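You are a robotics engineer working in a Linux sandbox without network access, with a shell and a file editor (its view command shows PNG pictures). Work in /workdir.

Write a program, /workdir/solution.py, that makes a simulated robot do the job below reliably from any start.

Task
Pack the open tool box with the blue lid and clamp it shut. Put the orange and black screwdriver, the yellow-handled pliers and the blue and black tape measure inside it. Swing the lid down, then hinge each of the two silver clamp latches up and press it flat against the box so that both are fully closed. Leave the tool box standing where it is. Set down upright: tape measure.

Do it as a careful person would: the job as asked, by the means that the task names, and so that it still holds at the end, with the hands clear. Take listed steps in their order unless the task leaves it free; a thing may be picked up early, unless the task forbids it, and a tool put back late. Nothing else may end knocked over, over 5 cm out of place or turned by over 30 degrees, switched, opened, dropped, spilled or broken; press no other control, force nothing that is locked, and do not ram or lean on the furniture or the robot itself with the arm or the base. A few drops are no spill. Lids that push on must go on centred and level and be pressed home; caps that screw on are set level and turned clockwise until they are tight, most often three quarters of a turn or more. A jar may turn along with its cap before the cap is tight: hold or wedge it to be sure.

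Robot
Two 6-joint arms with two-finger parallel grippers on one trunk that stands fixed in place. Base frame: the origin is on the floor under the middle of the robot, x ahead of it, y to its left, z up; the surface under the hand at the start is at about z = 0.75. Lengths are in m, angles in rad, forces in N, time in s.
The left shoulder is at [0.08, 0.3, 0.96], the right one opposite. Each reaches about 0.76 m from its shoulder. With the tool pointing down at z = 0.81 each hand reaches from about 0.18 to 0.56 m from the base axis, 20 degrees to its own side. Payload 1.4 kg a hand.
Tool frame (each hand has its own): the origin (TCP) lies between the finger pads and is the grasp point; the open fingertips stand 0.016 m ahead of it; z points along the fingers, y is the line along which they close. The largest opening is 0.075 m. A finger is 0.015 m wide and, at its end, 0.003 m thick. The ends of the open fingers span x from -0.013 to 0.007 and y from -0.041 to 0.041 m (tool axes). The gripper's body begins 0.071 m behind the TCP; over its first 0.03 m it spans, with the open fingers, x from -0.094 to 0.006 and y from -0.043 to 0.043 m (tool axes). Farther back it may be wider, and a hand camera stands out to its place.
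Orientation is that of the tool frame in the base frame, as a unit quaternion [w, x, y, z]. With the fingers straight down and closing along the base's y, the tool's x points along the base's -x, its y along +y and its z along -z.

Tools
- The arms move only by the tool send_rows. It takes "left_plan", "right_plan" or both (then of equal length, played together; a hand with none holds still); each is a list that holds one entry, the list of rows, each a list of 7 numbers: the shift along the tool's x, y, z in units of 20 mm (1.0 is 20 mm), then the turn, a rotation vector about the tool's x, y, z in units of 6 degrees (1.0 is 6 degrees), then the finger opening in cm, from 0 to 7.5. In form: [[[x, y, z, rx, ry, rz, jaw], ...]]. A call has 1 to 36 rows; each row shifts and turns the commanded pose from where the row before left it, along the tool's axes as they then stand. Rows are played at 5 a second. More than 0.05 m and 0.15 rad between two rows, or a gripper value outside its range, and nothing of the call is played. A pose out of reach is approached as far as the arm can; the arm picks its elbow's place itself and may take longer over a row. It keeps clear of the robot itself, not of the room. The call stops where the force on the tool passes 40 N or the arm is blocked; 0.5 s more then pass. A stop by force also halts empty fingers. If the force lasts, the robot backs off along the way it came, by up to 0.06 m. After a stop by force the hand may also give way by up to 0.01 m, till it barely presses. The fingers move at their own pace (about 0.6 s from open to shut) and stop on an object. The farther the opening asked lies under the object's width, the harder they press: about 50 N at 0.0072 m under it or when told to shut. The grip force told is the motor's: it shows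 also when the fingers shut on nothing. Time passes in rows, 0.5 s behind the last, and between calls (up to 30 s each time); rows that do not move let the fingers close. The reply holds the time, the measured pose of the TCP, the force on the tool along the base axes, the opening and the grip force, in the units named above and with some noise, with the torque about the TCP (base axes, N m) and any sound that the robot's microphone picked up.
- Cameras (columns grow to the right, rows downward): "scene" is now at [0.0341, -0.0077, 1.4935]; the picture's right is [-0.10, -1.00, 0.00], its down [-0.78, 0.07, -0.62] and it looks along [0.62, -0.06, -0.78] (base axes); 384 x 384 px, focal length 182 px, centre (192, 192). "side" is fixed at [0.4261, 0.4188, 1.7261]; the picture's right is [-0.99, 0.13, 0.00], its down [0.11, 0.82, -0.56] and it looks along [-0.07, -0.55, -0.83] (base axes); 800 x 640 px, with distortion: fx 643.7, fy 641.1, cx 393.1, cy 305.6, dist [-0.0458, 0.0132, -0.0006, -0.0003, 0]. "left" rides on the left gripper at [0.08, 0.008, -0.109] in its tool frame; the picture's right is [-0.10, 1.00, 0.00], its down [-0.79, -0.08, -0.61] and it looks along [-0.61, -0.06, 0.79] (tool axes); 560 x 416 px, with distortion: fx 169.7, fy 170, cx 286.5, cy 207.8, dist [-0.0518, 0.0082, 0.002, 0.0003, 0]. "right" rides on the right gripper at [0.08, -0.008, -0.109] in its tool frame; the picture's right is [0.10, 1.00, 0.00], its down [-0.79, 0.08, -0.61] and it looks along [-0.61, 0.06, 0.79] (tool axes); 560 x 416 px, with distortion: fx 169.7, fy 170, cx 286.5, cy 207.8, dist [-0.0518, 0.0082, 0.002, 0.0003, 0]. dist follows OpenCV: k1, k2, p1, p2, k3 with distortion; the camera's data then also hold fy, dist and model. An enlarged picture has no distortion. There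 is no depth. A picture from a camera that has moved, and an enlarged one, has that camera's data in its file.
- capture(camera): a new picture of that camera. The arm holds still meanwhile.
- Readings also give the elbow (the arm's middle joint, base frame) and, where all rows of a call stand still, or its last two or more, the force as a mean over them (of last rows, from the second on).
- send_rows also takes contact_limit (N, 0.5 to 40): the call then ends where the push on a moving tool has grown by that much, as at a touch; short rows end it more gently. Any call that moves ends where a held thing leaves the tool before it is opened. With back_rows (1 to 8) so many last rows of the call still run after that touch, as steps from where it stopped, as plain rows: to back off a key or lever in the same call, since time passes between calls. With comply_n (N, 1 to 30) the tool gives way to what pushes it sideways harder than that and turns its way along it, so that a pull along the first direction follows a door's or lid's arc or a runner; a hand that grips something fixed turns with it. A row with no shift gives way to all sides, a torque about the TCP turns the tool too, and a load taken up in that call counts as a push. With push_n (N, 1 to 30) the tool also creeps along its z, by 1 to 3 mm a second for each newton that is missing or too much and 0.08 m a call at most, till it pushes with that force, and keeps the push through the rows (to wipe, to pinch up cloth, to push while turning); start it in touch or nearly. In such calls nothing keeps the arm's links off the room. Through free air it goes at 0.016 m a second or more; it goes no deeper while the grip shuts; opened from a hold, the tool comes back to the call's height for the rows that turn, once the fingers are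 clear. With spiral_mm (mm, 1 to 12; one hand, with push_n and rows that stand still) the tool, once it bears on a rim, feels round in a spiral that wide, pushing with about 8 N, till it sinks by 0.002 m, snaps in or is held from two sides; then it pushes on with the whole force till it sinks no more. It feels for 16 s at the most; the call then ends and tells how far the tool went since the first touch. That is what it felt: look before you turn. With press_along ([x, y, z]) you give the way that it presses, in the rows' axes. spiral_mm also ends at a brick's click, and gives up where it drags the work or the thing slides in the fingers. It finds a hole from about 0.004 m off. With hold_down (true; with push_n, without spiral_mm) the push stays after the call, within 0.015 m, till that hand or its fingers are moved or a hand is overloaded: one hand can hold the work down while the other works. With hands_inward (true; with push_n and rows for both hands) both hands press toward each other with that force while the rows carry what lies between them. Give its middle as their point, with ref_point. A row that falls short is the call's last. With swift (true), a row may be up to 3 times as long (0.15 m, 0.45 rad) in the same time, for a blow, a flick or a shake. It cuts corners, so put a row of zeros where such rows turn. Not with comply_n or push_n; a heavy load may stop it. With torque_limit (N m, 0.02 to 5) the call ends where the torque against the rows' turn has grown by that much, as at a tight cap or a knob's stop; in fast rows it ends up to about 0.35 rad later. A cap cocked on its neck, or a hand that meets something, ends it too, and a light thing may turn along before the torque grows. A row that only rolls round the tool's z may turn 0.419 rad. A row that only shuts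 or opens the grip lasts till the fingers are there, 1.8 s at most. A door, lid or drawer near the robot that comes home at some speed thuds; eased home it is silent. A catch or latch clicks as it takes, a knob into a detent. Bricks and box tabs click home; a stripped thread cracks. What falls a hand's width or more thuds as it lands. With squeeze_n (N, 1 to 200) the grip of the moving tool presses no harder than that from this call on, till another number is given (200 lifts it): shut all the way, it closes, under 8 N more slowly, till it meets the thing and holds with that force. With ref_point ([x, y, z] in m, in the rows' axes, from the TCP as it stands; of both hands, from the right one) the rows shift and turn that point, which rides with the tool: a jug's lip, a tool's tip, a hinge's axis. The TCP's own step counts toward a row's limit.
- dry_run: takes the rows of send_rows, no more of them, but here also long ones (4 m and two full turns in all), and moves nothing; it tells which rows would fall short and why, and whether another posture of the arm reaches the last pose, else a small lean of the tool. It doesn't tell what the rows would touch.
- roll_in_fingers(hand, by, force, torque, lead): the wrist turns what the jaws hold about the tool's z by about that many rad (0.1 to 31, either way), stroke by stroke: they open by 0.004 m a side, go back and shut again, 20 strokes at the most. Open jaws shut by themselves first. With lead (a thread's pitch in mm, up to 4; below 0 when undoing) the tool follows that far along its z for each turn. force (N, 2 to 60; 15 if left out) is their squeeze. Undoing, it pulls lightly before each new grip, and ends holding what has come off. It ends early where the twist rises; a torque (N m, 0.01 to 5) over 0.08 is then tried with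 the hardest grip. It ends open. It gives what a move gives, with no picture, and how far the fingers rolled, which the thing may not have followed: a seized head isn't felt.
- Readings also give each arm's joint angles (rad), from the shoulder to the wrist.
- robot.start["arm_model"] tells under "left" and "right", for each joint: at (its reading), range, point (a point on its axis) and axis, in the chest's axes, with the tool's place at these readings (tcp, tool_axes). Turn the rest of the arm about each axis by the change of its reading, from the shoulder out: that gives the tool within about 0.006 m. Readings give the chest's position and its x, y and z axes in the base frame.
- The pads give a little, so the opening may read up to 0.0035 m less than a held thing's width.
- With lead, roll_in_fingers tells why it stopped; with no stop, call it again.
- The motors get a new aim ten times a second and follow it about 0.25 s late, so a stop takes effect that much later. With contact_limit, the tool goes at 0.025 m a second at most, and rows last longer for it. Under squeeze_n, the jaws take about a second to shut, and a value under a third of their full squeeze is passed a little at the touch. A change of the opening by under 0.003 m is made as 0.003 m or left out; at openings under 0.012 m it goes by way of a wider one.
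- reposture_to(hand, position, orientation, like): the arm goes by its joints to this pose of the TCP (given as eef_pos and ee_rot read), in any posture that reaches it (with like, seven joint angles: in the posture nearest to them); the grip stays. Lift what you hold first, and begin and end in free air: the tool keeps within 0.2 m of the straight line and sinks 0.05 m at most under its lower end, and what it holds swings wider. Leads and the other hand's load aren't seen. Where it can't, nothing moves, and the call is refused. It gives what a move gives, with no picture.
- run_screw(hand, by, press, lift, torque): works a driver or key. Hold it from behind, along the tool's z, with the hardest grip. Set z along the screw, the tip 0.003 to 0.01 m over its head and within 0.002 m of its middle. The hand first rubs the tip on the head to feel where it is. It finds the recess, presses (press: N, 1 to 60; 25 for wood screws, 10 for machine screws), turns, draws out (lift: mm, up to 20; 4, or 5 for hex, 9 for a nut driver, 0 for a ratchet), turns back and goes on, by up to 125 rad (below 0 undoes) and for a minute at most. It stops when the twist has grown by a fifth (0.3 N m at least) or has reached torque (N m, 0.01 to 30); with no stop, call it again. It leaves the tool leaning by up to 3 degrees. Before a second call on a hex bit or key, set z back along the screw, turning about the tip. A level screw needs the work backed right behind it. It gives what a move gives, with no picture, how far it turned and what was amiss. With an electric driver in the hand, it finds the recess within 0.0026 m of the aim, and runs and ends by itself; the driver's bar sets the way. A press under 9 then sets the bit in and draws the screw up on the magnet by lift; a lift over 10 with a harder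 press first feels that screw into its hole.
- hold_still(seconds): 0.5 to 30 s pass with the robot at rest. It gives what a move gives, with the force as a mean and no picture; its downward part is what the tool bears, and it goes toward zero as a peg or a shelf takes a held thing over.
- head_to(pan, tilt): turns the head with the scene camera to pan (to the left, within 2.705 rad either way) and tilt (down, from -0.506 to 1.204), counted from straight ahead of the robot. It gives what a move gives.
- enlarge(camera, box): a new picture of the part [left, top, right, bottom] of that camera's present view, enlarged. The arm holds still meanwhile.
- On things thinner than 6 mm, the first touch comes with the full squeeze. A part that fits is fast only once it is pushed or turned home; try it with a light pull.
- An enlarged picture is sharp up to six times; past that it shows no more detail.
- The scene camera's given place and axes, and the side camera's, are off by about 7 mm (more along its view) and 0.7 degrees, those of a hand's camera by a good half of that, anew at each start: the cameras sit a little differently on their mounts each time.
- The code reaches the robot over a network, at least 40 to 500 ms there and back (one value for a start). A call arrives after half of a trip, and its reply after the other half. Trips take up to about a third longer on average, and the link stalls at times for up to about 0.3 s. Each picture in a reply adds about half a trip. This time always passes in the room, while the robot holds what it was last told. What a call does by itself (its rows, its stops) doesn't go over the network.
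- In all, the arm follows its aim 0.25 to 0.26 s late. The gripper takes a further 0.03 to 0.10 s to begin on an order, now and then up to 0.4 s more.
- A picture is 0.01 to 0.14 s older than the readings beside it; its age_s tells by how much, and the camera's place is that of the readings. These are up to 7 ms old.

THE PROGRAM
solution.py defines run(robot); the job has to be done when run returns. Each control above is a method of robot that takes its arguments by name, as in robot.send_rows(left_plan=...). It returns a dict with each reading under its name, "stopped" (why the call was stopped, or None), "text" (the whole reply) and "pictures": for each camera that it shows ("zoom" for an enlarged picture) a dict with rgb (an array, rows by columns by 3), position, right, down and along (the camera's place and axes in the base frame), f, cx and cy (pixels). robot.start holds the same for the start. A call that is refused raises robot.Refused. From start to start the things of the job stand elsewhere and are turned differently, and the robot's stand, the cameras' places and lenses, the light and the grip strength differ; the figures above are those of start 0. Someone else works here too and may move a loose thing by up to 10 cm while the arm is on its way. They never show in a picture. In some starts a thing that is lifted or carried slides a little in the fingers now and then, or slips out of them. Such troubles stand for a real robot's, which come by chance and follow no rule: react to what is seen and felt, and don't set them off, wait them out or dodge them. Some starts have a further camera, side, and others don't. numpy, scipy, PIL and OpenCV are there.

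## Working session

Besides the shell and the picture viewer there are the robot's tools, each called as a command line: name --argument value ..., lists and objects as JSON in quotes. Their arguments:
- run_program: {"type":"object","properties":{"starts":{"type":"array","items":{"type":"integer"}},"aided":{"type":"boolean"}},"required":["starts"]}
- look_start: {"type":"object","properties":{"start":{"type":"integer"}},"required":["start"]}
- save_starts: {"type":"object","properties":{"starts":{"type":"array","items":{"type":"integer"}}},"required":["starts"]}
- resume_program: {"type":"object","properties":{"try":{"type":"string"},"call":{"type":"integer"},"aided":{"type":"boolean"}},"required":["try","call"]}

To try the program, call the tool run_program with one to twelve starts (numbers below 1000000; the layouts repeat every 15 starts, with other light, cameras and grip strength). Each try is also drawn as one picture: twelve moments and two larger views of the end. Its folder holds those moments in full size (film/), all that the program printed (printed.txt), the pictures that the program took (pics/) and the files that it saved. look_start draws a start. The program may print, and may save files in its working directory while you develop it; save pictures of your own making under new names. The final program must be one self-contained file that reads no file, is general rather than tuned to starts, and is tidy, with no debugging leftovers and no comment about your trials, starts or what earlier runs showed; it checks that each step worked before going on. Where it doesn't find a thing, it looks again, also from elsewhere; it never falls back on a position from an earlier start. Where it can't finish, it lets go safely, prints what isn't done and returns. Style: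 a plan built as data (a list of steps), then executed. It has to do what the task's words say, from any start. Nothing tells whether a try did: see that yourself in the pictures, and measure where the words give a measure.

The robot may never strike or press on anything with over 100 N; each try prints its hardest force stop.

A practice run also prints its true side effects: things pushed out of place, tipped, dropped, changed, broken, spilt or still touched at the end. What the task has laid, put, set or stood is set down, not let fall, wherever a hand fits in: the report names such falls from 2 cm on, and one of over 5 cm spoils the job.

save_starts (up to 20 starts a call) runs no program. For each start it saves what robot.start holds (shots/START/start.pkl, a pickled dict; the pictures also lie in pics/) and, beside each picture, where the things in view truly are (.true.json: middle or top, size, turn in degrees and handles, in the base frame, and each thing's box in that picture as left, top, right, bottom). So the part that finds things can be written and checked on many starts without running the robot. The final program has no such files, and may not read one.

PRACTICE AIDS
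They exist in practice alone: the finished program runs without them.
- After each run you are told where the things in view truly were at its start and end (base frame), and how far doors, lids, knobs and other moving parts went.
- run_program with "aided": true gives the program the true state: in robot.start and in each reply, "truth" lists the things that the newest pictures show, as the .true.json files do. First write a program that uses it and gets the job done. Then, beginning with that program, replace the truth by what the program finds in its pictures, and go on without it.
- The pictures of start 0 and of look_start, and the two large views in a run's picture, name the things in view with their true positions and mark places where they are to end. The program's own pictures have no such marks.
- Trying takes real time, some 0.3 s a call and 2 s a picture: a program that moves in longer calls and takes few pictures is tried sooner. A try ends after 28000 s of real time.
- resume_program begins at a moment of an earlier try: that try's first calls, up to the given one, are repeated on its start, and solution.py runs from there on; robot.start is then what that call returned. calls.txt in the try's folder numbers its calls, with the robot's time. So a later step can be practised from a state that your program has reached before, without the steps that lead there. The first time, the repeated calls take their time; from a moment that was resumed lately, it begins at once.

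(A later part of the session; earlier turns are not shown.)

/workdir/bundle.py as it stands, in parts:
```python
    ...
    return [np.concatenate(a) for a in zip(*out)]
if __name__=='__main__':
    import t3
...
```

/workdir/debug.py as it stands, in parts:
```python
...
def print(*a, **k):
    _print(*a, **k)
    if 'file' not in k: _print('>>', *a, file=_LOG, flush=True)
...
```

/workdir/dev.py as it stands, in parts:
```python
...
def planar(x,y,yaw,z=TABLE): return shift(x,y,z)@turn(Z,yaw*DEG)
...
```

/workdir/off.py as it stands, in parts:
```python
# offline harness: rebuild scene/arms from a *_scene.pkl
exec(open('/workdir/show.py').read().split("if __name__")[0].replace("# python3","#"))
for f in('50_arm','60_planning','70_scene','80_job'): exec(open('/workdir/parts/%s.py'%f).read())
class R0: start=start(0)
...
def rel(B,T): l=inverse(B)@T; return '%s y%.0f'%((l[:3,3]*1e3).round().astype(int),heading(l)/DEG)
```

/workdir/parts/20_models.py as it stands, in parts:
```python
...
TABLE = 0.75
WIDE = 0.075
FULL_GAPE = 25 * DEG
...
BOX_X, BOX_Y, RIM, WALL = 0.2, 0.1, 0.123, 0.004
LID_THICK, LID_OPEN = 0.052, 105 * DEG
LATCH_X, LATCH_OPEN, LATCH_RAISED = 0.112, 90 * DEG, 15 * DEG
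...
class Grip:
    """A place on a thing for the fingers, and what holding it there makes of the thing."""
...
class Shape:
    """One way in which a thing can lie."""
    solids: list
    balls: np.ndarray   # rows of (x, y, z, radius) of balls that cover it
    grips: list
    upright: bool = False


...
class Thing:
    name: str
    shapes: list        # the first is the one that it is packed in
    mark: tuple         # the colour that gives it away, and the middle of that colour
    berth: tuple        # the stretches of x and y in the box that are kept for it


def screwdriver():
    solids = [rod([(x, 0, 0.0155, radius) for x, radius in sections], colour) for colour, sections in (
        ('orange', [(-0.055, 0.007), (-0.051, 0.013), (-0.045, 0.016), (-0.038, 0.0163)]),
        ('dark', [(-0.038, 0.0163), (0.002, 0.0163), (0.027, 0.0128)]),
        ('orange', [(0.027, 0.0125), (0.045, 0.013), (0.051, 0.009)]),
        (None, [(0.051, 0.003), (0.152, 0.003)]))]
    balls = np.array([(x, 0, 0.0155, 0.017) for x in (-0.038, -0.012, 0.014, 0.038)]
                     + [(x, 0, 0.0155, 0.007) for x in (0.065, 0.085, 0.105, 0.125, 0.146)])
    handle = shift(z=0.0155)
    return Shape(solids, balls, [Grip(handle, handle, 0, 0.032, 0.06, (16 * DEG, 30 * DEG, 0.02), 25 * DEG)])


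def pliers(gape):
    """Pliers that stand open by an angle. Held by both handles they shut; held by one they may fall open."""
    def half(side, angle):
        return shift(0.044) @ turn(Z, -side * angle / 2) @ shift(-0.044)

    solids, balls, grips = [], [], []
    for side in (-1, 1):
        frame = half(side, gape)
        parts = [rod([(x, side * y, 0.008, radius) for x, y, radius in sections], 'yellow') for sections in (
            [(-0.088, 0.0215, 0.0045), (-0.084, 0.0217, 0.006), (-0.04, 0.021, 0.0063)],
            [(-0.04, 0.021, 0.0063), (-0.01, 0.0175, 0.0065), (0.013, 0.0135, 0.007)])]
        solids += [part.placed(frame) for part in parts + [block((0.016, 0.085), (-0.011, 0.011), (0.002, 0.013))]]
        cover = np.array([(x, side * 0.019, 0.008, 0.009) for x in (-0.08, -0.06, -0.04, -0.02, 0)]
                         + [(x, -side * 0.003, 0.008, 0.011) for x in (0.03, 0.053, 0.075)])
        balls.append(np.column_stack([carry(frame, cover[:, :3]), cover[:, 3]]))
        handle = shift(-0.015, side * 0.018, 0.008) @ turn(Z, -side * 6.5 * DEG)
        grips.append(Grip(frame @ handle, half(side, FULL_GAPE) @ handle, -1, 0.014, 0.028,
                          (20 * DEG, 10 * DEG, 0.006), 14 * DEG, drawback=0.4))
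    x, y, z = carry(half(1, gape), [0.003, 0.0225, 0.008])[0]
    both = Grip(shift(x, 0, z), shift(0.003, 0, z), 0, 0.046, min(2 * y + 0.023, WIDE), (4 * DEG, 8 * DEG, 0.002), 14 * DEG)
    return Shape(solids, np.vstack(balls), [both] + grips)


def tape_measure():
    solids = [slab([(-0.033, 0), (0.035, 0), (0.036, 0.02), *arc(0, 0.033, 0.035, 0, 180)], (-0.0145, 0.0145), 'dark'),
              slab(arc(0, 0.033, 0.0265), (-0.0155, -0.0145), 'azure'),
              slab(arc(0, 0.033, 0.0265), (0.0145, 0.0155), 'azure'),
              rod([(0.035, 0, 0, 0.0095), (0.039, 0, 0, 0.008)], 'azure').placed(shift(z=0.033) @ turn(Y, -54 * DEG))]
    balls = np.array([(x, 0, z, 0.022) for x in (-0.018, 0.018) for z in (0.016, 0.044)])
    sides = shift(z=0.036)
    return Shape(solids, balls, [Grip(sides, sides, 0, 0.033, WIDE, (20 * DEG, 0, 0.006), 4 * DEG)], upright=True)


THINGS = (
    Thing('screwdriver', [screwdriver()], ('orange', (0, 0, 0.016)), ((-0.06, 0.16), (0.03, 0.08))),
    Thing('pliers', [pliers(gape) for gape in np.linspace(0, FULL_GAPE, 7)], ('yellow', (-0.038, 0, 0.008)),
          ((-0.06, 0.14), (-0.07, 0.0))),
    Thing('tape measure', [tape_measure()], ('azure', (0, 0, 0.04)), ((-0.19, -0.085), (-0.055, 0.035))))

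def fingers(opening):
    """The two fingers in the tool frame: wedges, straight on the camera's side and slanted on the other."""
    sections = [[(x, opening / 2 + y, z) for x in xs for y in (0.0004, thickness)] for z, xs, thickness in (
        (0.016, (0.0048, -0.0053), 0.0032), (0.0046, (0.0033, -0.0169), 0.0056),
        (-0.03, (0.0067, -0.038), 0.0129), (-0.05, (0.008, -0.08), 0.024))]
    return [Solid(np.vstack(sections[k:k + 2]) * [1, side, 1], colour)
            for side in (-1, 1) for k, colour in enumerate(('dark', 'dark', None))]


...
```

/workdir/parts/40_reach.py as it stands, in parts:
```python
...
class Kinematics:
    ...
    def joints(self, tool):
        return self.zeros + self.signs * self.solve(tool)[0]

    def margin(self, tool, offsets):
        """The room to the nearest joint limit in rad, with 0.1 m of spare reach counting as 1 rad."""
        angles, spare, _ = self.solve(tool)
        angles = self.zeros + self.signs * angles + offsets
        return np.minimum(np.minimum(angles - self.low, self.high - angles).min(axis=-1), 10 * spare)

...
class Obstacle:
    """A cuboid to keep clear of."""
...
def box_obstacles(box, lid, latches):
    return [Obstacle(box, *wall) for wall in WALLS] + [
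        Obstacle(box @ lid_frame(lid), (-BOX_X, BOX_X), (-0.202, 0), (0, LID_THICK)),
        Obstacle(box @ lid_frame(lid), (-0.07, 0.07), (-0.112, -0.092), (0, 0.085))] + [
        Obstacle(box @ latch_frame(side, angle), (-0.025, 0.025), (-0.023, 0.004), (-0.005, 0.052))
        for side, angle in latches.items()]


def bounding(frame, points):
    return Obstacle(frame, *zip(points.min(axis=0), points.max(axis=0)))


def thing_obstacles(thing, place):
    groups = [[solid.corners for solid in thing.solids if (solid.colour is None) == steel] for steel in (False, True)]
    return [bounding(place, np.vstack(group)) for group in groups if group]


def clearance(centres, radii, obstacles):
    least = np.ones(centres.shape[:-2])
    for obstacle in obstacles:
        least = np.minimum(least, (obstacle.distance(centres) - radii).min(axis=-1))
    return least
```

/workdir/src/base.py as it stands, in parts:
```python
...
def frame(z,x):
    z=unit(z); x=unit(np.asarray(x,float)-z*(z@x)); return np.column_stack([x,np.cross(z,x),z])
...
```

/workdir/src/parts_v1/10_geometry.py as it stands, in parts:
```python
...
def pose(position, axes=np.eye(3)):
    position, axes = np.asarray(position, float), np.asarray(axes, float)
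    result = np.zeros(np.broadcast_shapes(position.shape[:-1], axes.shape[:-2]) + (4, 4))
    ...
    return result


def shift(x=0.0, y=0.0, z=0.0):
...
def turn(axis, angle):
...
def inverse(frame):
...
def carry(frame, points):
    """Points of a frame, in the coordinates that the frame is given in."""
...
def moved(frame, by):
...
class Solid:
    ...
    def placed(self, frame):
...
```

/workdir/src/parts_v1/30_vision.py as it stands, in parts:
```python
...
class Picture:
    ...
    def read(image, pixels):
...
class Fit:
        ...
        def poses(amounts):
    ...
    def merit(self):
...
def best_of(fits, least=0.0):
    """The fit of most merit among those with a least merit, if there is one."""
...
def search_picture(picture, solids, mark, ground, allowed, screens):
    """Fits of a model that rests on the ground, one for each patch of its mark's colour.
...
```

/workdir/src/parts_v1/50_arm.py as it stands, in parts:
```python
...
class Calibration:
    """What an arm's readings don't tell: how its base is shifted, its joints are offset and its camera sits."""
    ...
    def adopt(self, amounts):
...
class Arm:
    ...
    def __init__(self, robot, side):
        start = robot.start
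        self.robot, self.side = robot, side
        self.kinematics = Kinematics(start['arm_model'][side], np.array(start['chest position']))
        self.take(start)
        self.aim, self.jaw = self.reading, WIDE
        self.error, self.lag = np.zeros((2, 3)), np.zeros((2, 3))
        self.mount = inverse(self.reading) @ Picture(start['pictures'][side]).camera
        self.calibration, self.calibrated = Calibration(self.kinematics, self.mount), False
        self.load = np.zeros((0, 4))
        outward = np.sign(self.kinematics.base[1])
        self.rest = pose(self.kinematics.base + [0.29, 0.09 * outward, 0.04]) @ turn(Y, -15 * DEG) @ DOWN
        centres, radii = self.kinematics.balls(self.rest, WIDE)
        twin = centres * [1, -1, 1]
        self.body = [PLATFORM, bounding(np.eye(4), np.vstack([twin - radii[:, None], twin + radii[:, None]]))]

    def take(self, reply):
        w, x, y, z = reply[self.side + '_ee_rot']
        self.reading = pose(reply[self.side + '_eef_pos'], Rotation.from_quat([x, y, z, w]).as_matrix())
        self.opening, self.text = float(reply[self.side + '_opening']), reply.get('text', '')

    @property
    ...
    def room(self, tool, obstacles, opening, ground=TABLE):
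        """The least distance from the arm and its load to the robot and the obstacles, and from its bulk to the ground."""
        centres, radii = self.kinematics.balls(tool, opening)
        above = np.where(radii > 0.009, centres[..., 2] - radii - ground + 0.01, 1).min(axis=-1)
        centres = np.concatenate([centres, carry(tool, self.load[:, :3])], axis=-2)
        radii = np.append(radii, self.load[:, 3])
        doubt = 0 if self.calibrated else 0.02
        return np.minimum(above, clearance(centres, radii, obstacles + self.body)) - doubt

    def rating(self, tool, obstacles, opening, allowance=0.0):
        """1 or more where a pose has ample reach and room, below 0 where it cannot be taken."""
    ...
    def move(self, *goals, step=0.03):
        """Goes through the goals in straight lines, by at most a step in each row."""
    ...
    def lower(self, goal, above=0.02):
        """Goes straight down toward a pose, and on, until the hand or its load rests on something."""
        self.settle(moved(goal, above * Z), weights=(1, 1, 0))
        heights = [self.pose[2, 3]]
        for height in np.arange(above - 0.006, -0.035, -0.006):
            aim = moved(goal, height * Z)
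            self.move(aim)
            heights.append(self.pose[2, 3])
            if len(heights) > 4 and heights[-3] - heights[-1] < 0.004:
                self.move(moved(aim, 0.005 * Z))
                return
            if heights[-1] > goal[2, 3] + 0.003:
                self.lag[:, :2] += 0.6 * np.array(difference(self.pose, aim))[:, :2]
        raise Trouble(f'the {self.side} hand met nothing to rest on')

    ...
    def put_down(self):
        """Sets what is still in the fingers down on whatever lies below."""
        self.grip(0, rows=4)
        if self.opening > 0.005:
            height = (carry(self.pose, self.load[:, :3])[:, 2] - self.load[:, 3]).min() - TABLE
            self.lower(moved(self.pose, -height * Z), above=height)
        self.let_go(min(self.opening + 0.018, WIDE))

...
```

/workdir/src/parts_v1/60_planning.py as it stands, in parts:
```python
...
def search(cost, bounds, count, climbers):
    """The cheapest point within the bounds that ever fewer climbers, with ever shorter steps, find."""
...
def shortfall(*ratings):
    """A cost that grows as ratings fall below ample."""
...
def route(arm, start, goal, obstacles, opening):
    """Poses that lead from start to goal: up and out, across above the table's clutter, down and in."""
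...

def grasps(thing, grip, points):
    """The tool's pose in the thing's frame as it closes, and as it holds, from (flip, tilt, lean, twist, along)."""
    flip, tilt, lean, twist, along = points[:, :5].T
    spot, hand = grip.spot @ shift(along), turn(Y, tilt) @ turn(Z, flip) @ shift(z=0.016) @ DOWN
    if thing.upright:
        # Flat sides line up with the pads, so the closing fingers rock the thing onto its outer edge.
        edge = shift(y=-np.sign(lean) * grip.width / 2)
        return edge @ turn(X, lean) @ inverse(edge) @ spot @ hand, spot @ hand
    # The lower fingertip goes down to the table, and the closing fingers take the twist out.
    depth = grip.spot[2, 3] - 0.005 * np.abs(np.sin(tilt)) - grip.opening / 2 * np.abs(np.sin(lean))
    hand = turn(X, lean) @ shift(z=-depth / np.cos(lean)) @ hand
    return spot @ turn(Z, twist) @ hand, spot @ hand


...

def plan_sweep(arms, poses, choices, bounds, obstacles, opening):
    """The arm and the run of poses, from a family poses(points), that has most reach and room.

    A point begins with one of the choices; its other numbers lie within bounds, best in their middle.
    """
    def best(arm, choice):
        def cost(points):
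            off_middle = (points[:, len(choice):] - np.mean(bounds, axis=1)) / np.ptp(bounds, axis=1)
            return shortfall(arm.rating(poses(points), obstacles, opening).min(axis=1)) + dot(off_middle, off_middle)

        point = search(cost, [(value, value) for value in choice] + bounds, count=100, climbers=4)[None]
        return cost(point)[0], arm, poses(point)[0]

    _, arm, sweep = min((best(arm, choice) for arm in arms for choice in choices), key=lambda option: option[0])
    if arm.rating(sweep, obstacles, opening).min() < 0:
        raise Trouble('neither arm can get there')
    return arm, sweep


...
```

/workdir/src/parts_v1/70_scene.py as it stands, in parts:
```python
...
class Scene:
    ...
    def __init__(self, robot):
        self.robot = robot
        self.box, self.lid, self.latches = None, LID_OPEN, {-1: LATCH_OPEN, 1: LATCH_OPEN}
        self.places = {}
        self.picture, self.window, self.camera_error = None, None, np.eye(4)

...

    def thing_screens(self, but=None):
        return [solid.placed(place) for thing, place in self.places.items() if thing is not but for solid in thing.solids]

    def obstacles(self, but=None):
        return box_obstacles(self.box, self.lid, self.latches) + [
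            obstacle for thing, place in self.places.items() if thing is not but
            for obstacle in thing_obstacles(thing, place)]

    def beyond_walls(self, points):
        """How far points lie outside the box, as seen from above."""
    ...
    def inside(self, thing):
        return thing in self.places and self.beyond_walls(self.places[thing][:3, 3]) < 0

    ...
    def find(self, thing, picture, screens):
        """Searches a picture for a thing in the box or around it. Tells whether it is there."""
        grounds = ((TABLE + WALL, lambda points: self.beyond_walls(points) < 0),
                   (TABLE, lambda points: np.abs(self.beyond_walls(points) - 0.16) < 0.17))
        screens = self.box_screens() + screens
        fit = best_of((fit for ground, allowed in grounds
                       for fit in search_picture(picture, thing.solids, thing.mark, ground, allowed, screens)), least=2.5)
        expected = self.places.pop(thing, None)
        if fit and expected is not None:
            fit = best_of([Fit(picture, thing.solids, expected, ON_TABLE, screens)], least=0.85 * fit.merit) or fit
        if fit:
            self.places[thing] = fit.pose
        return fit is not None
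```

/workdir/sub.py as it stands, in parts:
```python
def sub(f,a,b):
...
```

```bash
cd /workdir && python3 - <<'E'
import sys; sys.path.insert(0,'/workdir')
from sub import sub
# ---- models: mark belongs to the shape; Body
sub('20','''    solids: list
    balls: np.ndarray   # rows''','''    solids: list
    mark: tuple         # the colour that gives it away, and the middle of that colour
    balls: np.ndarray   # rows''')
sub('20','''    mark: tuple         # the colour that gives it away, and the middle of that colour
    berth: tuple        # the stretches of x and y in the box that are kept for it
''','''    berth: tuple        # the stretches of x and y in the box that are kept for it


@dataclass(frozen=True, eq=False)
class Body:
    """A thing's shape at a pose, or at each of a stack of poses."""
    shape: Shape
    pose: np.ndarray

    def carried(self, frame):
        return Body(self.shape, frame @ self.pose)

    def solids(self):
        return [solid.placed(self.pose) for solid in self.shape.solids]

    def balls(self):
        return carry(self.pose, self.shape.balls[:, :3]), self.shape.balls[:, 3]
''')
sub('20','''    return Shape(solids, balls, [Grip(handle, handle, 0, 0.032, 0.06, (16 * DEG, 30 * DEG, 0.02), 25 * DEG)])''',
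'''    grip = Grip(handle, handle, 0, 0.032, 0.06, (16 * DEG, 30 * DEG, 0.02), 25 * DEG)
    return Shape(solids, ('orange', (0, 0, 0.016)), balls, [grip])''')
sub('20','''    return Shape(solids, np.vstack(balls), [both] + grips)''','''    return Shape(solids, ('yellow', (-0.038, 0, 0.008)), np.vstack(balls), [both] + grips)''')
sub('20','''    return Shape(solids, balls, [Grip(sides, sides, 0, 0.033, WIDE, (20 * DEG, 0, 0.006), 4 * DEG)], upright=True)''',
'''    grip = Grip(sides, sides, 0, 0.033, WIDE, (20 * DEG, 0, 0.006), 4 * DEG)
    return Shape(solids, ('azure', (0, 0, 0.04)), balls, [grip], upright=True)''')
s=open('parts/20_models.py').read()
a=s.index("THINGS = ("); b=s.index("def fingers(")
s=s[:a]+'''THINGS = (Thing('screwdriver', [screwdriver()], ((-0.06, 0.16), (0.03, 0.08))),
          Thing('pliers', [pliers(gape) for gape in np.linspace(0, FULL_GAPE, 7)], ((-0.06, 0.14), (-0.07, 0.0))),
          Thing('tape measure', [tape_measure()], ((-0.19, -0.085), (-0.055, 0.035))))


'''+s[b:]
open('parts/20_models.py','w').write(s)

sub('40','''def thing_obstacles(thing, place):
    groups = [[solid.corners for solid in thing.solids if (solid.colour is None) == steel] for steel in (False, True)]
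    return [bounding(place, np.vstack(group)) for group in groups if group]''','''def body_obstacles(body):
    groups = [[solid.corners for solid in body.shape.solids if (solid.colour is None) == steel] for steel in (False, True)]
    return [bounding(body.pose, np.vstack(group)) for group in groups if group]''')

# ---- arm
sub('50',"        self.load = np.zeros((0, 4))\n        outward","        self.load = None\n        outward")
sub('50','''        self.opening, self.text = float(reply[self.side + '_opening']), reply.get('text', '')''',
'''        self.opening, self.text = float(reply[self.side + '_opening']), reply.get('text', '')
        self.force = np.array(reply[self.side + '_ft_force'])''')
sub('50','''        centres = np.concatenate([centres, carry(tool, self.load[:, :3])], axis=-2)
        radii = np.append(radii, self.load[:, 3])
''','''        if self.load:
            more_centres, more_radii = self.load.carried(tool).balls()
            centres, radii = np.concatenate([centres, more_centres], axis=-2), np.append(radii, more_radii)
''')
sub('50','''        heights = [self.pose[2, 3]]
        for height in np.arange(above - 0.006, -0.035, -0.006):
            aim = moved(goal, height * Z)
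            self.move(aim)
            heights.append(self.pose[2, 3])
            if len(heights) > 4 and heights[-3] - heights[-1] < 0.004:
''','''        heights, forces = [self.pose[2, 3]], [self.force[2]]
        for height in np.arange(above - 0.006, -0.035, -0.006):
            aim = moved(goal, height * Z)
            self.move(aim)
            heights.append(self.pose[2, 3])
            forces.append(self.force[2])
            stalls = len(heights) > 4 and heights[-3] - heights[-1] < 0.004
            presses = len(heights) > 2 and heights[-2] - heights[-1] < 0.004 and forces[-1] > min(forces[1:]) + 7
            if stalls or presses:
''')
sub('50','''        self.load = np.zeros((0, 4))
        self.grip(opening, rows=4)
        self.move(moved(self.pose, 0.045 * Z), step=0.01)
''','''        """Opens the fingers, if there is anything between them, and rises."""
        self.load = None
        if self.opening > 0.005:
            self.grip(opening, rows=4)
        self.move(moved(self.pose, 0.045 * Z), step=0.01)
''')
sub('50','''            height = (carry(self.pose, self.load[:, :3])[:, 2] - self.load[:, 3]).min() - TABLE
''','''            centres, radii = self.load.carried(self.pose).balls()
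            height = (centres[:, 2] - radii).min() - TABLE
''')

# ---- planning
s=open('parts/60_planning.py').read()
a=s.index("def grasps("); b=s.index("def plan_sweep(")
s=s[:a]+'''def grasps(shape, grip, points):
    """The tool's pose from a grip's spot as it closes, and as it holds, from (flip, tilt, lean, twist, along)."""
    flip, tilt, lean, twist, along = points[:, :5].T
    height, hand = grip.spot[2, 3], turn(Y, tilt) @ turn(Z, flip) @ shift(z=0.016) @ DOWN
    if shape.upright:
        # Flat sides line up with the pads, so the closing fingers rock the thing onto its outer edge.
        edge = shift(y=-np.sign(lean) * grip.width / 2, z=-height)
        return shift(along) @ edge @ turn(X, lean) @ inverse(edge) @ hand, shift(along) @ hand
    # The lower fingertip goes down to the table, and the closing fingers take the twist out.
    depth = height - 0.005 * np.abs(np.sin(tilt)) - grip.opening / 2 * np.abs(np.sin(lean))
    hand = turn(X, lean) @ shift(z=-depth / np.cos(lean)) @ hand
    return shift(along) @ turn(Z, twist) @ hand, shift(along) @ hand


@dataclass
class Transfer:
    """A way to move a thing."""
    arm: Arm
    grip: Grip
    load: Shape         # the thing's shape in the hand
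    grasp: np.ndarray   # the tool's pose, from the grip's spot, as the fingers close
    held: np.ndarray    # the tool's pose from the thing that it holds
    rest: np.ndarray    # where the thing is to rest
    release: np.ndarray  # the tool's pose for that
    rating: float
    cost: float


def plan_transfer(thing, body, grip, arm, flip, obstacles, area, bounds, merit):
    """The best grasp of a body, together with a resting pose within bounds in the area's frame.

    For a body without a pose, any grasp will do. merit(resting) gives a further rating and a cost.
    """
    limits = np.array([(flip, flip), (-45 * DEG, 45 * DEG), *((-most, most) for most in grip.leeway),
                       *bounds, (-4, 4), (-grip.rock, grip.rock)])
    dislikes = np.array([0, 0.12, 0.1, 0.25, 0.1, 0, 0, 0, 0.05]) / (limits[:, 1] ** 2 + 1e-12)
    load = thing.shapes[grip.outcome]

    def judge(points):
        grasp, held = grasps(body.shape, grip, points)
        x, y, yaw, rock = points[:, 5:].T
        resting = Body(load, area @ shift(x, y) @ turn(Z, yaw))
        release = resting.pose @ grip.seat @ turn(X, rock) @ held
        rest_rating, rest_cost = merit(resting)
        ratings = [arm.rating(release, obstacles, grip.loose), arm.margin(moved(release, 0.12 * Z)) / 0.25 + 0.7,
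                   clearance(*resting.balls(), obstacles) / 0.015, rest_rating]
        if body.pose is not None:
            ratings.append(arm.rating(body.pose @ grip.spot @ grasp, obstacles, grip.opening, 0.01 * body.shape.upright))
        cost = shortfall(*ratings) + points ** 2 @ dislikes + rest_cost + grip.drawback
        return grasp, grip.seat @ held, resting.pose, release, np.min(ratings, axis=0), cost

    best = search(lambda points: judge(points)[-1], limits, count=3000, climbers=50)
    return Transfer(arm, grip, load, *(value[0] for value in judge(best[None])))


def plan_packing(arms, thing, body, obstacles, box, later, bare):
    """A transfer into the box or, where no grasp serves both ends, to the table for a better grasp.

    later: the things whose berths are to stay free. bare(points) tells where the table is free.
    """
    reserved = [Obstacle(box, *other.berth, (-RIM, RIM)) for other in later]

    def options(start, grips, area, bounds, merit):
        transfers = [plan_transfer(thing, start, grip, arm, flip, obstacles, area, bounds, merit)
                     for grip in grips for arm in arms for flip in (0, np.pi)]
        return sorted(transfers, key=lambda transfer: transfer.cost)

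    def in_box(resting):
        centres, radii = resting.balls()
        off_berth = (centres.mean(axis=1) - carry(box, [*np.mean(thing.berth, axis=1), 0]))[:, :2]
        return 1.2 + clearance(centres, radii, reserved) / 0.02, 40 * dot(off_berth, off_berth)

    floor, inside = box @ shift(z=WALL), [(-BOX_X, BOX_X), (-BOX_Y, BOX_Y)]
    direct = options(body, body.shape.grips[:1], floor, inside, in_box)[0]
    if direct.rating > 0.7:
        return direct
    sequels = options(Body(thing.shapes[0], None), thing.shapes[0].grips[:1], floor, inside, in_box)[:3]

    def on_table(resting):
        spot = resting.pose @ resting.shape.grips[0].spot
        onward = [np.minimum(sequel.rating, sequel.arm.rating(spot @ sequel.grasp, obstacles, WIDE))
                  - (sequel.cost - sequels[0].cost) for sequel in sequels]
        covered = 1 - bare(carry(resting.pose, resting.shape.balls[:, :3] * [1.2, 1.2, 0]))
        return np.minimum(np.max(onward, axis=0), 2 - 8 * covered.mean(axis=1)), 0

    staged = options(body, body.shape.grips, box, [(-0.26, 0.12), (-0.32, -0.13)], on_table)[0]
    return staged if staged.rating > direct.rating + 0.15 else direct


'''+s[b:]
open('parts/60_planning.py','w').write(s)
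sub('20',"    balls: np.ndarray   # rows of (x, y, z, radius) of balls that cover it\n    grips: list\n","    balls: np.ndarray   # rows of (x, y, z, radius) of balls that cover it\n    grips: list         # the first is the one that it is packed by\n")

# ---- scene
sub('70',"        self.places = {}\n","        self.bodies = {}\n")
sub('70','''    def thing_screens(self, but=None):
        return [solid.placed(place) for thing, place in self.places.items() if thing is not but for solid in thing.solids]
''','''    def thing_screens(self):
        return [solid for body in self.bodies.values() for solid in body.solids()]
''')
sub('70','''            obstacle for thing, place in self.places.items() if thing is not but
            for obstacle in thing_obstacles(thing, place)]''','''            obstacle for thing, body in self.bodies.items() if thing is not but for obstacle in body_obstacles(body)]''')
sub('70',"return thing in self.places and self.beyond_walls(self.places[thing][:3, 3]) < 0","return thing in self.bodies and self.beyond_walls(self.bodies[thing].pose[:3, 3]) < 0")
s=open('parts/70_scene.py').read()
a=s.index("        fit = best_of((fit for ground")
s=s[:a]+'''        fits = {fit: shape for shape in thing.shapes for ground, allowed in grounds
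                for fit in search_picture(picture, shape.solids, shape.mark, ground, allowed, screens)}
        fit, expected = best_of(fits, least=2.5), self.bodies.pop(thing, None)
        if fit is None:
            return False
        if expected:
            near = {Fit(picture, shape.solids, expected.pose, ON_TABLE, screens): shape for shape in thing.shapes}
            fit, fits = best_of(near, least=0.9 * fit.merit) or fit, fits | near
        self.bodies[thing] = Body(fits[fit], fit.pose)
        return True
'''
open('parts/70_scene.py','w').write(s)
E
python3 --version; cat > t.py <<'E'
# python3 t.py layout[:j4deg] ...   offline planner test on nominal places
from off import *
SCREWDRIVER,PLIERS,TAPE=THINGS
rel0={SCREWDRIVER:shift(-.231,-.15)@turn(Z,-np.pi/2),PLIERS:shift(-.231,.194)@turn(Z,-np.pi/2),TAPE:shift(-.231,0)@turn(Z,-np.pi/2)}
def mkarms(j4=0,j6=0):
    arms=[Arm(R0,s) for s in('left','right')]
    for a in arms:
        a.calibrated=True; a.calibration.adopt(np.r_[.0037*j4,0,0,0,0,0,j4*DEG,0,j6*DEG,np.zeros(6)]/Calibration.SPREAD)
    return arms
def bare(B): return lambda p:(carry(inverse(B),p.reshape(-1,3))[:,0].reshape(p.shape[:-1])>-.33)*(p[...,0]>.13)*1.
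def trial(arms,B,bodies,tag,things=THINGS,routes=True):
    for th in things:
      for n in range(3):
        obs=box_obstacles(B,LID_OPEN,{-1:LATCH_OPEN,1:LATCH_OPEN})+[o for t,b in bodies.items() if t is not th for o in body_obstacles(b)]
        b=bodies[th]
        t0=time.time(); T=plan_packing(arms,th,b,obs,B,THINGS[THINGS.index(th)+1:],bare(B)); a=T.arm; G=b.pose@T.grip.spot@T.grasp
        o='%s %s g%d %s r %.2f c %.2f z %s y %s rest %s %.0fs'%(tag,th.name[:4],b.shape.grips.index(T.grip),a.side,T.rating,T.cost,T.grasp[:3,2].round(2),T.grasp[:3,1].round(2),rel(B,T.rest),time.time()-t0)
        for nm,p,q,w in(('in',a.rest,moved(G,.045*Z),T.grip.opening),('carry',moved(G,.025*Z),moved(T.release,.03*Z),T.grip.width),('out',moved(T.release,.04*Z),a.rest,T.grip.loose))[:3*routes]:
            a.load=Body(T.load,inverse(T.held)) if nm=='carry' else None
            try: path=route(a,p,q,obs,w); o+=' | m%.2f r%.0f'%(a.margin(path).min(),1e3*a.room(path,obs,w).min())
            except Trouble as e: o+=' | '+nm+' FAIL'
        print(o,flush=True); bodies[th]=Body(T.load,T.rest)
        if T.rest[2,3]>.752 or T.rating<0: break
if __name__=='__main__':
  for arg in sys.argv[1:]:
    s,j4=(list(map(int,arg.split(':')))+[0])[:2]; B=planar(*LAY[s],-45)
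    trial(mkarms(j4),B,{t:Body(t.shapes[0],B@r) for t,r in rel0.items()},arg)
E
export OMP_NUM_THREADS=1 OPENBLAS_NUM_THREADS=1; (python3 t.py 0 1 3 1:5 3:5 > /tmp/a.txt 2>&1 &  python3 t.py 5 6 1:-5 3:-5 5:-5 > /tmp/b.txt 2>&1; wait); cat /tmp/a.txt /tmp/b.txt
```

```text
Python 3.13.15
0 scre g0 right r 1.16 c 0.34 z [-0.61 -0.33 -0.72] y [ 0.31 -0.94  0.17] rest [93 42  4] y176 1s | m0.34 r14 | m0.39 r19 | m0.38 r32
0 plie g0 left r 0.82 c 0.74 z [ 0.02  0.07 -1.  ] y [-0.04 -1.   -0.07] rest [-260 -156    0] y132 4s | m0.16 r5 | m0.30 r9 | m0.38 r21
0 plie g0 right r 1.24 c 0.18 z [ 0.54  0.01 -0.84] y [-0.03  1.   -0.01] rest [ 13 -17   4] y1 1s | m0.37 r21 | m0.50 r25 | m0.38 r21
0 tape g0 right r 1.07 c 0.23 z [-0.03  0.34 -0.94] y [-0.   -0.94 -0.34] rest [-137  -15    4] y-156 1s | m0.38 r6 | m0.30 r21 | m0.32 r30
1 scre g0 right r 1.44 c 0.16 z [-0.61 -0.11 -0.79] y [ 0.11 -0.99  0.05] rest [101  39   4] y179 1s | m0.40 r21 | m0.35 r23 | m0.38 r30
1 plie g1 left r 0.90 c 0.67 z [-0.12  0.11 -0.99] y [-0.01 -0.99 -0.11] rest [-227 -248    0] y142 4s | m0.36 r22 | m0.45 r31 | m0.37 r45
1 plie g0 right r 0.90 c 0.58 z [ 0.61 -0.   -0.79] y [0.08 1.   0.06] rest [ 21 -16   4] y3 1s | m0.34 r19 | m0.23 r18 | m0.20 r19
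1 tape g0 right r 1.04 c 0.31 z [-0.27  0.33 -0.91] y [-0.   -0.94 -0.34] rest [-121  -34    4] y-93 1s | m0.17 r6 | m0.31 r22 | m0.38 r33
3 scre g0 right r 1.21 c 0.43 z [-0.7  -0.02 -0.71] y [-0.16 -0.97  0.19] rest [48 41  4] y178 1s | m0.38 r24 | m0.30 r14 | m0.37 r29
3 plie g1 left r 0.63 c 1.02 z [-0.22  0.13 -0.97] y [-0.01 -0.99 -0.13] rest [-194 -285    0] y141 4s | m0.28 r22 | m0.34 r32 | m0.38 r64
3 plie g0 left r 0.66 c 1.25 z [-0.71 -0.01 -0.71] y [-0.05 -1.    0.06] rest [  4 -29   4] y179 5s | m0.40 r40 | m0.18 r11 | m0.19 r17
3 tape g0 left r 0.96 c 0.69 z [-0.39  0.31 -0.86] y [-0.   -0.94 -0.34] rest [-129    5    4] y-179 1s | m0.38 r6 | m0.41 r23 | m0.38 r32
1:5 scre g0 right r 1.38 c 0.17 z [-0.57 -0.09 -0.82] y [ 0.13 -0.99  0.01] rest [106  34   4] y172 1s | m0.46 r20 | m0.38 r23 | m0.45 r33
1:5 plie g0 left r 0.94 c 0.44 z [ 0.05  0.07 -1.  ] y [-0.05 -1.   -0.07] rest [-224 -227    0] y134 4s | m0.17 r6 | m0.34 r26 | m0.46 r35
1:5 plie g0 right r 1.15 c 0.23 z [-0.22 -0.03 -0.98] y [-0.08  1.   -0.01] rest [ 12 -16   4] y166 1s | m0.48 r29 | m0.23 r23 | m0.23 r20
1:5 tape g0 right r 1.05 c 0.27 z [-0.24  0.33 -0.91] y [-0.   -0.94 -0.34] rest [-123  -26    4] y-91 1s | m0.20 r6 | m0.29 r23 | m0.46 r33
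3:5 scre g0 right r 1.26 c 0.24 z [-0.67  0.01 -0.75] y [-0.07 -1.    0.05] rest [83 36  4] y-174 1s | m0.47 r33 | m0.30 r19 | m0.38 r32
3:5 plie g1 left r 0.50 c 1.22 z [-0.13  0.12 -0.98] y [-0.   -0.99 -0.12] rest [-234 -259    0] y147 4s | m0.28 r22 | m0.43 r30 | m0.46 r45
3:5 plie g0 left r 0.61 c 1.10 z [-0.7   0.1  -0.71] y [-0.07 -1.   -0.06] rest [  2 -38   4] y174 4s | m0.47 r33 | m0.22 r11 | m0.20 r17
3:5 tape g0 left r 0.98 c 0.42 z [-0.37  0.32 -0.87] y [-0.   -0.94 -0.34] rest [-130   18    4] y-179 1s | m0.47 r6 | m0.35 r24 | m0.46 r30
5 scre g0 right r 1.41 c 0.24 z [-0.68 -0.16 -0.71] y [ 0.08 -0.99  0.15] rest [82 28  4] y-177 1s | m0.40 r31 | m0.34 r25 | m0.38 r32
5 plie g1 left r 0.32 c 1.60 z [-0.24  0.15 -0.96] y [ 0.   -0.99 -0.15] rest [-246 -258    0] y158 4s | m0.27 r10 | m0.40 r24 | m0.38 r34
5 plie g0 right r 0.36 c 1.35 z [ 0.62 -0.02 -0.79] y [ 0.01  1.   -0.01] rest [ 10 -25   4] y2 4s | m0.37 r25 | m0.22 r10 | m0.20 r11
5 tape g0 right r 1.03 c 0.40 z [-0.28  0.33 -0.9 ] y [-0.   -0.94 -0.34] rest [-122  -37    4] y-90 1s | m0.30 r6 | m0.27 r19 | m0.38 r33
6 scre g0 right r 0.70 c 0.92 z [-0.55 -0.46 -0.69] y [ 0.47 -0.86  0.2 ] rest [  88 -274    0] y-134 2s | m0.31 r3 | m0.34 r12 | m0.38 r25
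6 scre g0 right r 1.44 c 0.04 z [-0.21 -0.   -0.98] y [ 0.02 -1.   -0.  ] rest [98 38  4] y169 0s | m0.38 r46 | m0.46 r23 | m0.38 r31
6 plie g1 left r 0.71 c 1.53 z [ 0.5   0.01 -0.87] y [-0.17  0.98 -0.08] rest [-124 -218    0] y-51 4s | m0.17 r4 | carry FAIL | m0.38 r23
6 plie g0 right r 1.31 c 0.08 z [-0.14 -0.01 -0.99] y [ 0.04  1.   -0.01] rest [ 14 -14   4] y166 1s | m0.37 r26 | m0.18 r15 | m0.35 r22
6 tape g0 right r 1.07 c 0.21 z [-0.03  0.34 -0.94] y [-0.   -0.94 -0.34] rest [-135  -11    4] y-174 1s | m0.25 r6 | m0.28 r21 | m0.35 r36
1:-5 scre g0 right r 1.38 c 0.27 z [-0.63 -0.18 -0.76] y [ 0.19 -0.98  0.07] rest [102  30   4] y177 1s | m0.28 r23 | m0.28 r26 | m0.28 r31
1:-5 plie g1 left r 0.69 c 0.92 z [-0.16  0.11 -0.98] y [-0.02 -0.99 -0.11] rest [-226 -235    0] y134 4s | m0.28 r22 | m0.42 r28 | m0.28 r38
1:-5 plie g0 right r 0.70 c 0.77 z [-0.39 -0.07 -0.92] y [-0.06  1.   -0.05] rest [  6 -22   4] y163 1s | m0.31 r18 | m0.18 r16 | m0.20 r16
1:-5 tape g0 right r 1.02 c 0.44 z [-0.29  0.33 -0.9 ] y [-0.   -0.94 -0.34] rest [-125  -33    4] y-90 1s | m0.17 r6 | m0.31 r23 | m0.28 r32
3:-5 scre g0 right r 0.96 c 0.94 z [-0.72 -0.07 -0.69] y [-0.13 -0.96  0.23] rest [26 43  4] y-180 1s | m0.31 r28 | m0.24 r16 | m0.27 r30
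3:-5 plie g1 left r 0.34 c 1.57 z [-0.29  0.16 -0.94] y [-0.   -0.99 -0.17] rest [-249 -257    0] y135 4s | m0.26 r11 | m0.38 r27 | m0.28 r66
3:-5 plie g0 right r 0.34 c 1.13 z [ 0. -0. -1.] y [ 0.  1. -0.] rest [-198 -312    0] y131 4s | m0.31 r27 | m0.63 r37 | m0.28 r40
3:-5 plie g0 right r 0.28 c 1.79 z [-0.54 -0.06 -0.84] y [-0.07  1.   -0.02] rest [  3 -19   4] y178 4s | m0.30 r27 | m0.17 r6 | m0.19 r12
3:-5 tape g0 left r 0.74 c 1.16 z [-0.39  0.31 -0.86] y [-0.   -0.94 -0.34] rest [-138  -27    4] y-179 1s | m0.29 r6 | m0.37 r18 | m0.20 r29
5:-5 scre g0 right r 1.37 c 0.34 z [-0.68  0.02 -0.73] y [-0.19 -0.97  0.15] rest [54 40  4] y177 1s | m0.29 r28 | m0.26 r15 | m0.28 r31
5:-5 plie g1 left r 0.59 c 1.13 z [-0.26  0.22 -0.94] y [-0.01 -0.97 -0.23] rest [-260 -263    0] y138 4s | m0.28 r14 | m0.37 r31 | m0.27 r62
5:-5 plie g0 right r 0.66 c 0.98 z [-0.46  0.01 -0.89] y [0.02 1.   0.01] rest [  1 -20   4] y176 4s | m0.30 r13 | m0.20 r14 | m0.19 r14
5:-5 tape g0 right r 0.94 c 0.69 z [-0.31  0.33 -0.89] y [-0.   -0.94 -0.34] rest [-126  -36    4] y-89 0s | m0.27 r6 | m0.32 r20 | m0.28 r31
```

```bash
cd /workdir && export OMP_NUM_THREADS=1 OPENBLAS_NUM_THREADS=1; cat > t8.py <<'E'
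from t import *
import t as TT
old=TT.plan_packing.__globals__['plan_transfer']
def new(thing, body, grip, arm, flip, obstacles, area, bounds, merit):
    T=old(thing, body, grip, arm, flip, obstacles, area, bounds, merit)
    if T.rating>-.3:
        G=None if body.pose is None else body.pose@grip.spot@T.grasp
        print('  ','box' if area[2,3]>.752 else 'tab','free' if G is None else '',body.shape.grips.index(grip),arm.side,'%.0f'%flip,'r %.2f c %.2f'%(T.rating,T.cost),'rest',rel(B,T.rest),'relz',(inverse(B)@T.release)[:3,2].round(2),'m %.2f room %.0f up %.2f'%(arm.margin(T.release),1e3*arm.room(T.release,obstacles,grip.loose),arm.margin(moved(T.release,.12*Z))),
          '' if G is None else '| pick m %.2f room %.0f'%(arm.margin(G),1e3*arm.room(G,obstacles,grip.opening)),'| merit %.2f'%np.ravel(merit(Body(T.load,T.rest[None]))[0])[0], arm.kinematics.joints(T.release).round(2))
    return T
TT.plan_packing.__globals__['plan_transfer']=new
for arg in sys.argv[1:]:
    s,j4=(list(map(int,arg.split(':')))+[0])[:2]; B=planar(*LAY[s],-45)
    b={t:Body(t.shapes[0],B@r) for t,r in rel0.items()}; b[SCREWDRIVER]=Body(SCREWDRIVER.shapes[0],B@shift(.08,.04,.004)@turn(Z,np.pi))
    obs=box_obstacles(B,LID_OPEN,{-1:LATCH_OPEN,1:LATCH_OPEN})+[o for t,x in b.items() if t is not PLIERS for o in body_obstacles(x)]
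    print(arg); plan_packing(mkarms(j4),PLIERS,b[PLIERS],obs,B,[TAPE],bare(B))
E
python3 t8.py 6 5 3:-5
```

```text
6
   box  0 left 3 r 0.19 c 4.74 rest [-59 -84   4] y-89 relz [ 0.29 -0.4  -0.87] m 0.14 room 4 up -0.02 | pick m 0.20 room 11 | merit 1.02 [0.75 1.32 0.71 0.8  1.15 1.55]
   box free 0 left 0 r 0.93 c 0.58 rest [  6 -27   4] y-1 relz [ 0.71 -0.09 -0.7 ] m 0.28 room 14 up 0.11  | merit 1.29 [0.81 1.23 0.9  0.22 1.5  0.09]
   box free 0 left 3 r 0.98 c 0.59 rest [ 11 -31   4] y179 relz [ 0.7  -0.14 -0.7 ] m 0.30 room 15 up 0.13  | merit 1.70 [0.8  1.22 0.92 0.21 1.44 0.12]
   box free 0 right 0 r 0.93 c 0.36 rest [  1 -23   4] y162 relz [ 0.16  0.03 -0.99] m 0.44 room 14 up 0.44  | merit 1.35 [ 0.42  0.82  1.55  0.68  1.71 -1.62]
   box free 0 right 3 r 1.06 c 0.37 rest [  4 -26   4] y-179 relz [ 0.46 -0.09 -0.88] m 0.81 room 16 up 0.42  | merit 1.35 [0.37 0.86 1.44 0.73 2.04 1.09]
   tab  0 left 0 r 0.10 c 2.96 rest [-153 -219    0] y-32 relz [ 0.52 -0.2  -0.83] m 0.93 room 9 up 0.68 | pick m 0.02 room 1 | merit 0.93 [ 1.24  0.9   1.46  0.19  1.62 -0.16]
   tab  0 left 3 r 0.38 c 2.33 rest [-260 -131    0] y135 relz [-0.04  0.08 -1.  ] m 0.58 room 6 up 0.20 | pick m 0.55 room 15 | merit 0.47 [ 1.18  0.96  1.29  0.96  1.63 -0.39]
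   tab  1 left 0 r 0.73 c 1.66 rest [-123 -213    0] y-60 relz [ 0.41 -0.22 -0.88] m 0.71 room 14 up 0.45 | pick m 0.18 room 12 | merit 0.92 [ 1.23  0.97  1.3   0.39  1.54 -0.29]
   tab  1 left 3 r 0.15 c 2.39 rest [-254 -160    0] y112 relz [ 0.04 -0.03 -1.  ] m 0.50 room 16 up 0.20 | pick m 0.92 room 45 | merit 0.15 [ 1.19  1.03  1.12  0.94  1.56 -0.46]
   tab  1 right 3 r 0.64 c 1.57 rest [ 102 -293    0] y144 relz [ 0.54 -0.33 -0.77] m 0.92 room 34 up 0.92 | pick m 0.16 room 10 | merit 1.06 [-0.19  0.57  2.09  0.17  2.19  0.73]
   tab  2 left 0 r -0.12 c 3.89 rest [-180 -214    0] y-26 relz [ 0.33 -0.04 -0.94] m 0.64 room 15 up 0.35 | pick m -0.03 room -2 | merit 0.52 [ 1.23  0.97  1.24  0.6   1.67 -0.38]
   tab  2 left 3 r 0.39 c 2.41 rest [ -49 -310    0] y-65 relz [ 0.53 -0.29 -0.8 ] m 0.10 room 6 up 0.02 | pick m 0.41 room 28 | merit 0.85 [1.14 1.37 0.69 0.43 1.48 1.96]
   tab  2 right 3 r 0.54 c 1.72 rest [  70 -250    0] y-139 relz [ 0.7   0.08 -0.71] m 0.49 room 25 up 0.66 | pick m 0.19 room 8 | merit 1.06 [-0.17  0.4   2.56 -0.54  1.92  0.  ]
5
   box  0 left 3 r -0.29 c 13.06 rest [-156   46    4] y180 relz [ 0.25  0.1  -0.96] m 0.03 room -4 up -0.24 | pick m 0.12 room -0 | merit 0.34 [ 0.56  1.36  0.45  1.07  1.61 -0.25]
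   box free 0 left 0 r 0.04 c 5.17 rest [-12 -33   4] y14 relz [ 0.74 -0.04 -0.67] m 0.01 room 2 up -0.13  | merit 0.27 [0.64 1.5  0.36 0.45 1.43 0.29]
   box free 0 left 3 r -0.13 c 5.07 rest [ -7 -45   4] y-175 relz [ 0.72 -0.11 -0.68] m -0.03 room -1 up -0.18  | merit 0.80 [0.65 1.56 0.24 0.54 1.37 0.15]
   box free 0 right 0 r 0.74 c 0.58 rest [ 12 -22   4] y165 relz [ 0.44  0.11 -0.89] m 0.33 room 11 up 0.16  | merit 1.84 [ 0.46  1.19  0.96  0.72  1.97 -1.64]
   box free 0 right 3 r 0.70 c 0.65 rest [ 10 -19   4] y-6 relz [ 0.42  0.1  -0.9 ] m 0.25 room 11 up 0.16  | merit 1.41 [ 0.45  1.18  0.97  0.73  1.94 -1.81]
   tab  0 left 3 r 0.24 c 1.92 rest [-258 -190    0] y158 relz [ 0.16 -0.17 -0.97] m 0.89 room 35 up 0.51 | pick m 0.06 room 4 | merit 0.74 [ 0.96  0.86  1.45  0.64  1.43 -0.18]
   tab  1 left 0 r 0.74 c 1.62 rest [-217 -190    0] y-46 relz [ 0.22  0.2  -0.95] m 0.66 room 39 up 0.38 | pick m 0.19 room 12 | merit 0.74 [ 1.14  0.97  1.26  0.77  1.84 -0.15]
   tab  1 left 3 r 0.74 c 0.87 rest [-239 -233    0] y141 relz [ 0.2  -0.15 -0.97] m 0.48 room 22 up 0.20 | pick m 0.35 room 22 | merit 0.74 [ 1.    1.03  1.11  0.77  1.46 -0.12]
   tab  2 left 3 r 0.74 c 0.95 rest [-259 -171    0] y157 relz [ 0.01 -0.38 -0.93] m 0.65 room 35 up 0.30 | pick m 0.33 room 20 | merit 0.74 [ 0.93  0.97  1.25  0.85  1.19 -0.54]
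3:-5
   box free 0 left 0 r 0.57 c 2.27 rest [ -5 -27   4] y12 relz [ 0.72  0.02 -0.69] m 0.14 room 9 up -0.02  | merit 0.62 [0.56 1.22 0.93 0.2  1.42 0.13]
   box free 0 left 3 r 0.43 c 2.06 rest [ -1 -18   4] y177 relz [ 0.71  0.03 -0.7 ] m 0.13 room 7 up -0.04  | merit 1.11 [ 0.58  1.23  0.9   0.23  1.46 -0.26]
   box free 0 right 0 r 0.43 c 1.73 rest [  5 -18   4] y179 relz [ 0.59  0.19 -0.79] m 0.14 room 6 up 0.03  | merit 1.41 [ 0.63  1.27  0.91  0.62  2.16 -1.73]
   box free 0 right 3 r 0.47 c 1.55 rest [  4 -17   4] y3 relz [ 0.61  0.17 -0.77] m 0.13 room 7 up 0.03  | merit 1.14 [ 0.62  1.29  0.9   0.63  2.18 -1.83]
   tab  0 left 3 r 0.14 c 2.62 rest [-221 -262    0] y145 relz [ 0.21 -0.12 -0.97] m 0.88 room 46 up 0.49 | pick m 0.04 room 2 | merit 0.47 [ 1.06  0.79  1.57  0.54  1.51 -0.33]
   tab  1 left 0 r 0.37 c 2.75 rest [-224 -185    0] y-18 relz [ 0.04  0.17 -0.98] m 0.54 room 22 up 0.15 | pick m 0.09 room 6 | merit 0.47 [1.   0.92 1.34 0.88 1.75 0.22]
   tab  1 left 3 r 0.47 c 1.31 rest [-230 -276    0] y141 relz [ 0.2  -0.3  -0.93] m 0.84 room 42 up 0.47 | pick m 0.35 room 22 | merit 0.47 [ 0.94  0.85  1.48  0.56  1.3  -0.12]
   tab  2 left 3 r 0.47 c 1.41 rest [-216 -248    0] y175 relz [ 0.17 -0.31 -0.94] m 0.78 room 48 up 0.42 | pick m 0.33 room 20 | merit 0.47 [ 0.99  0.87  1.43  0.6   1.3  -0.15]
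```

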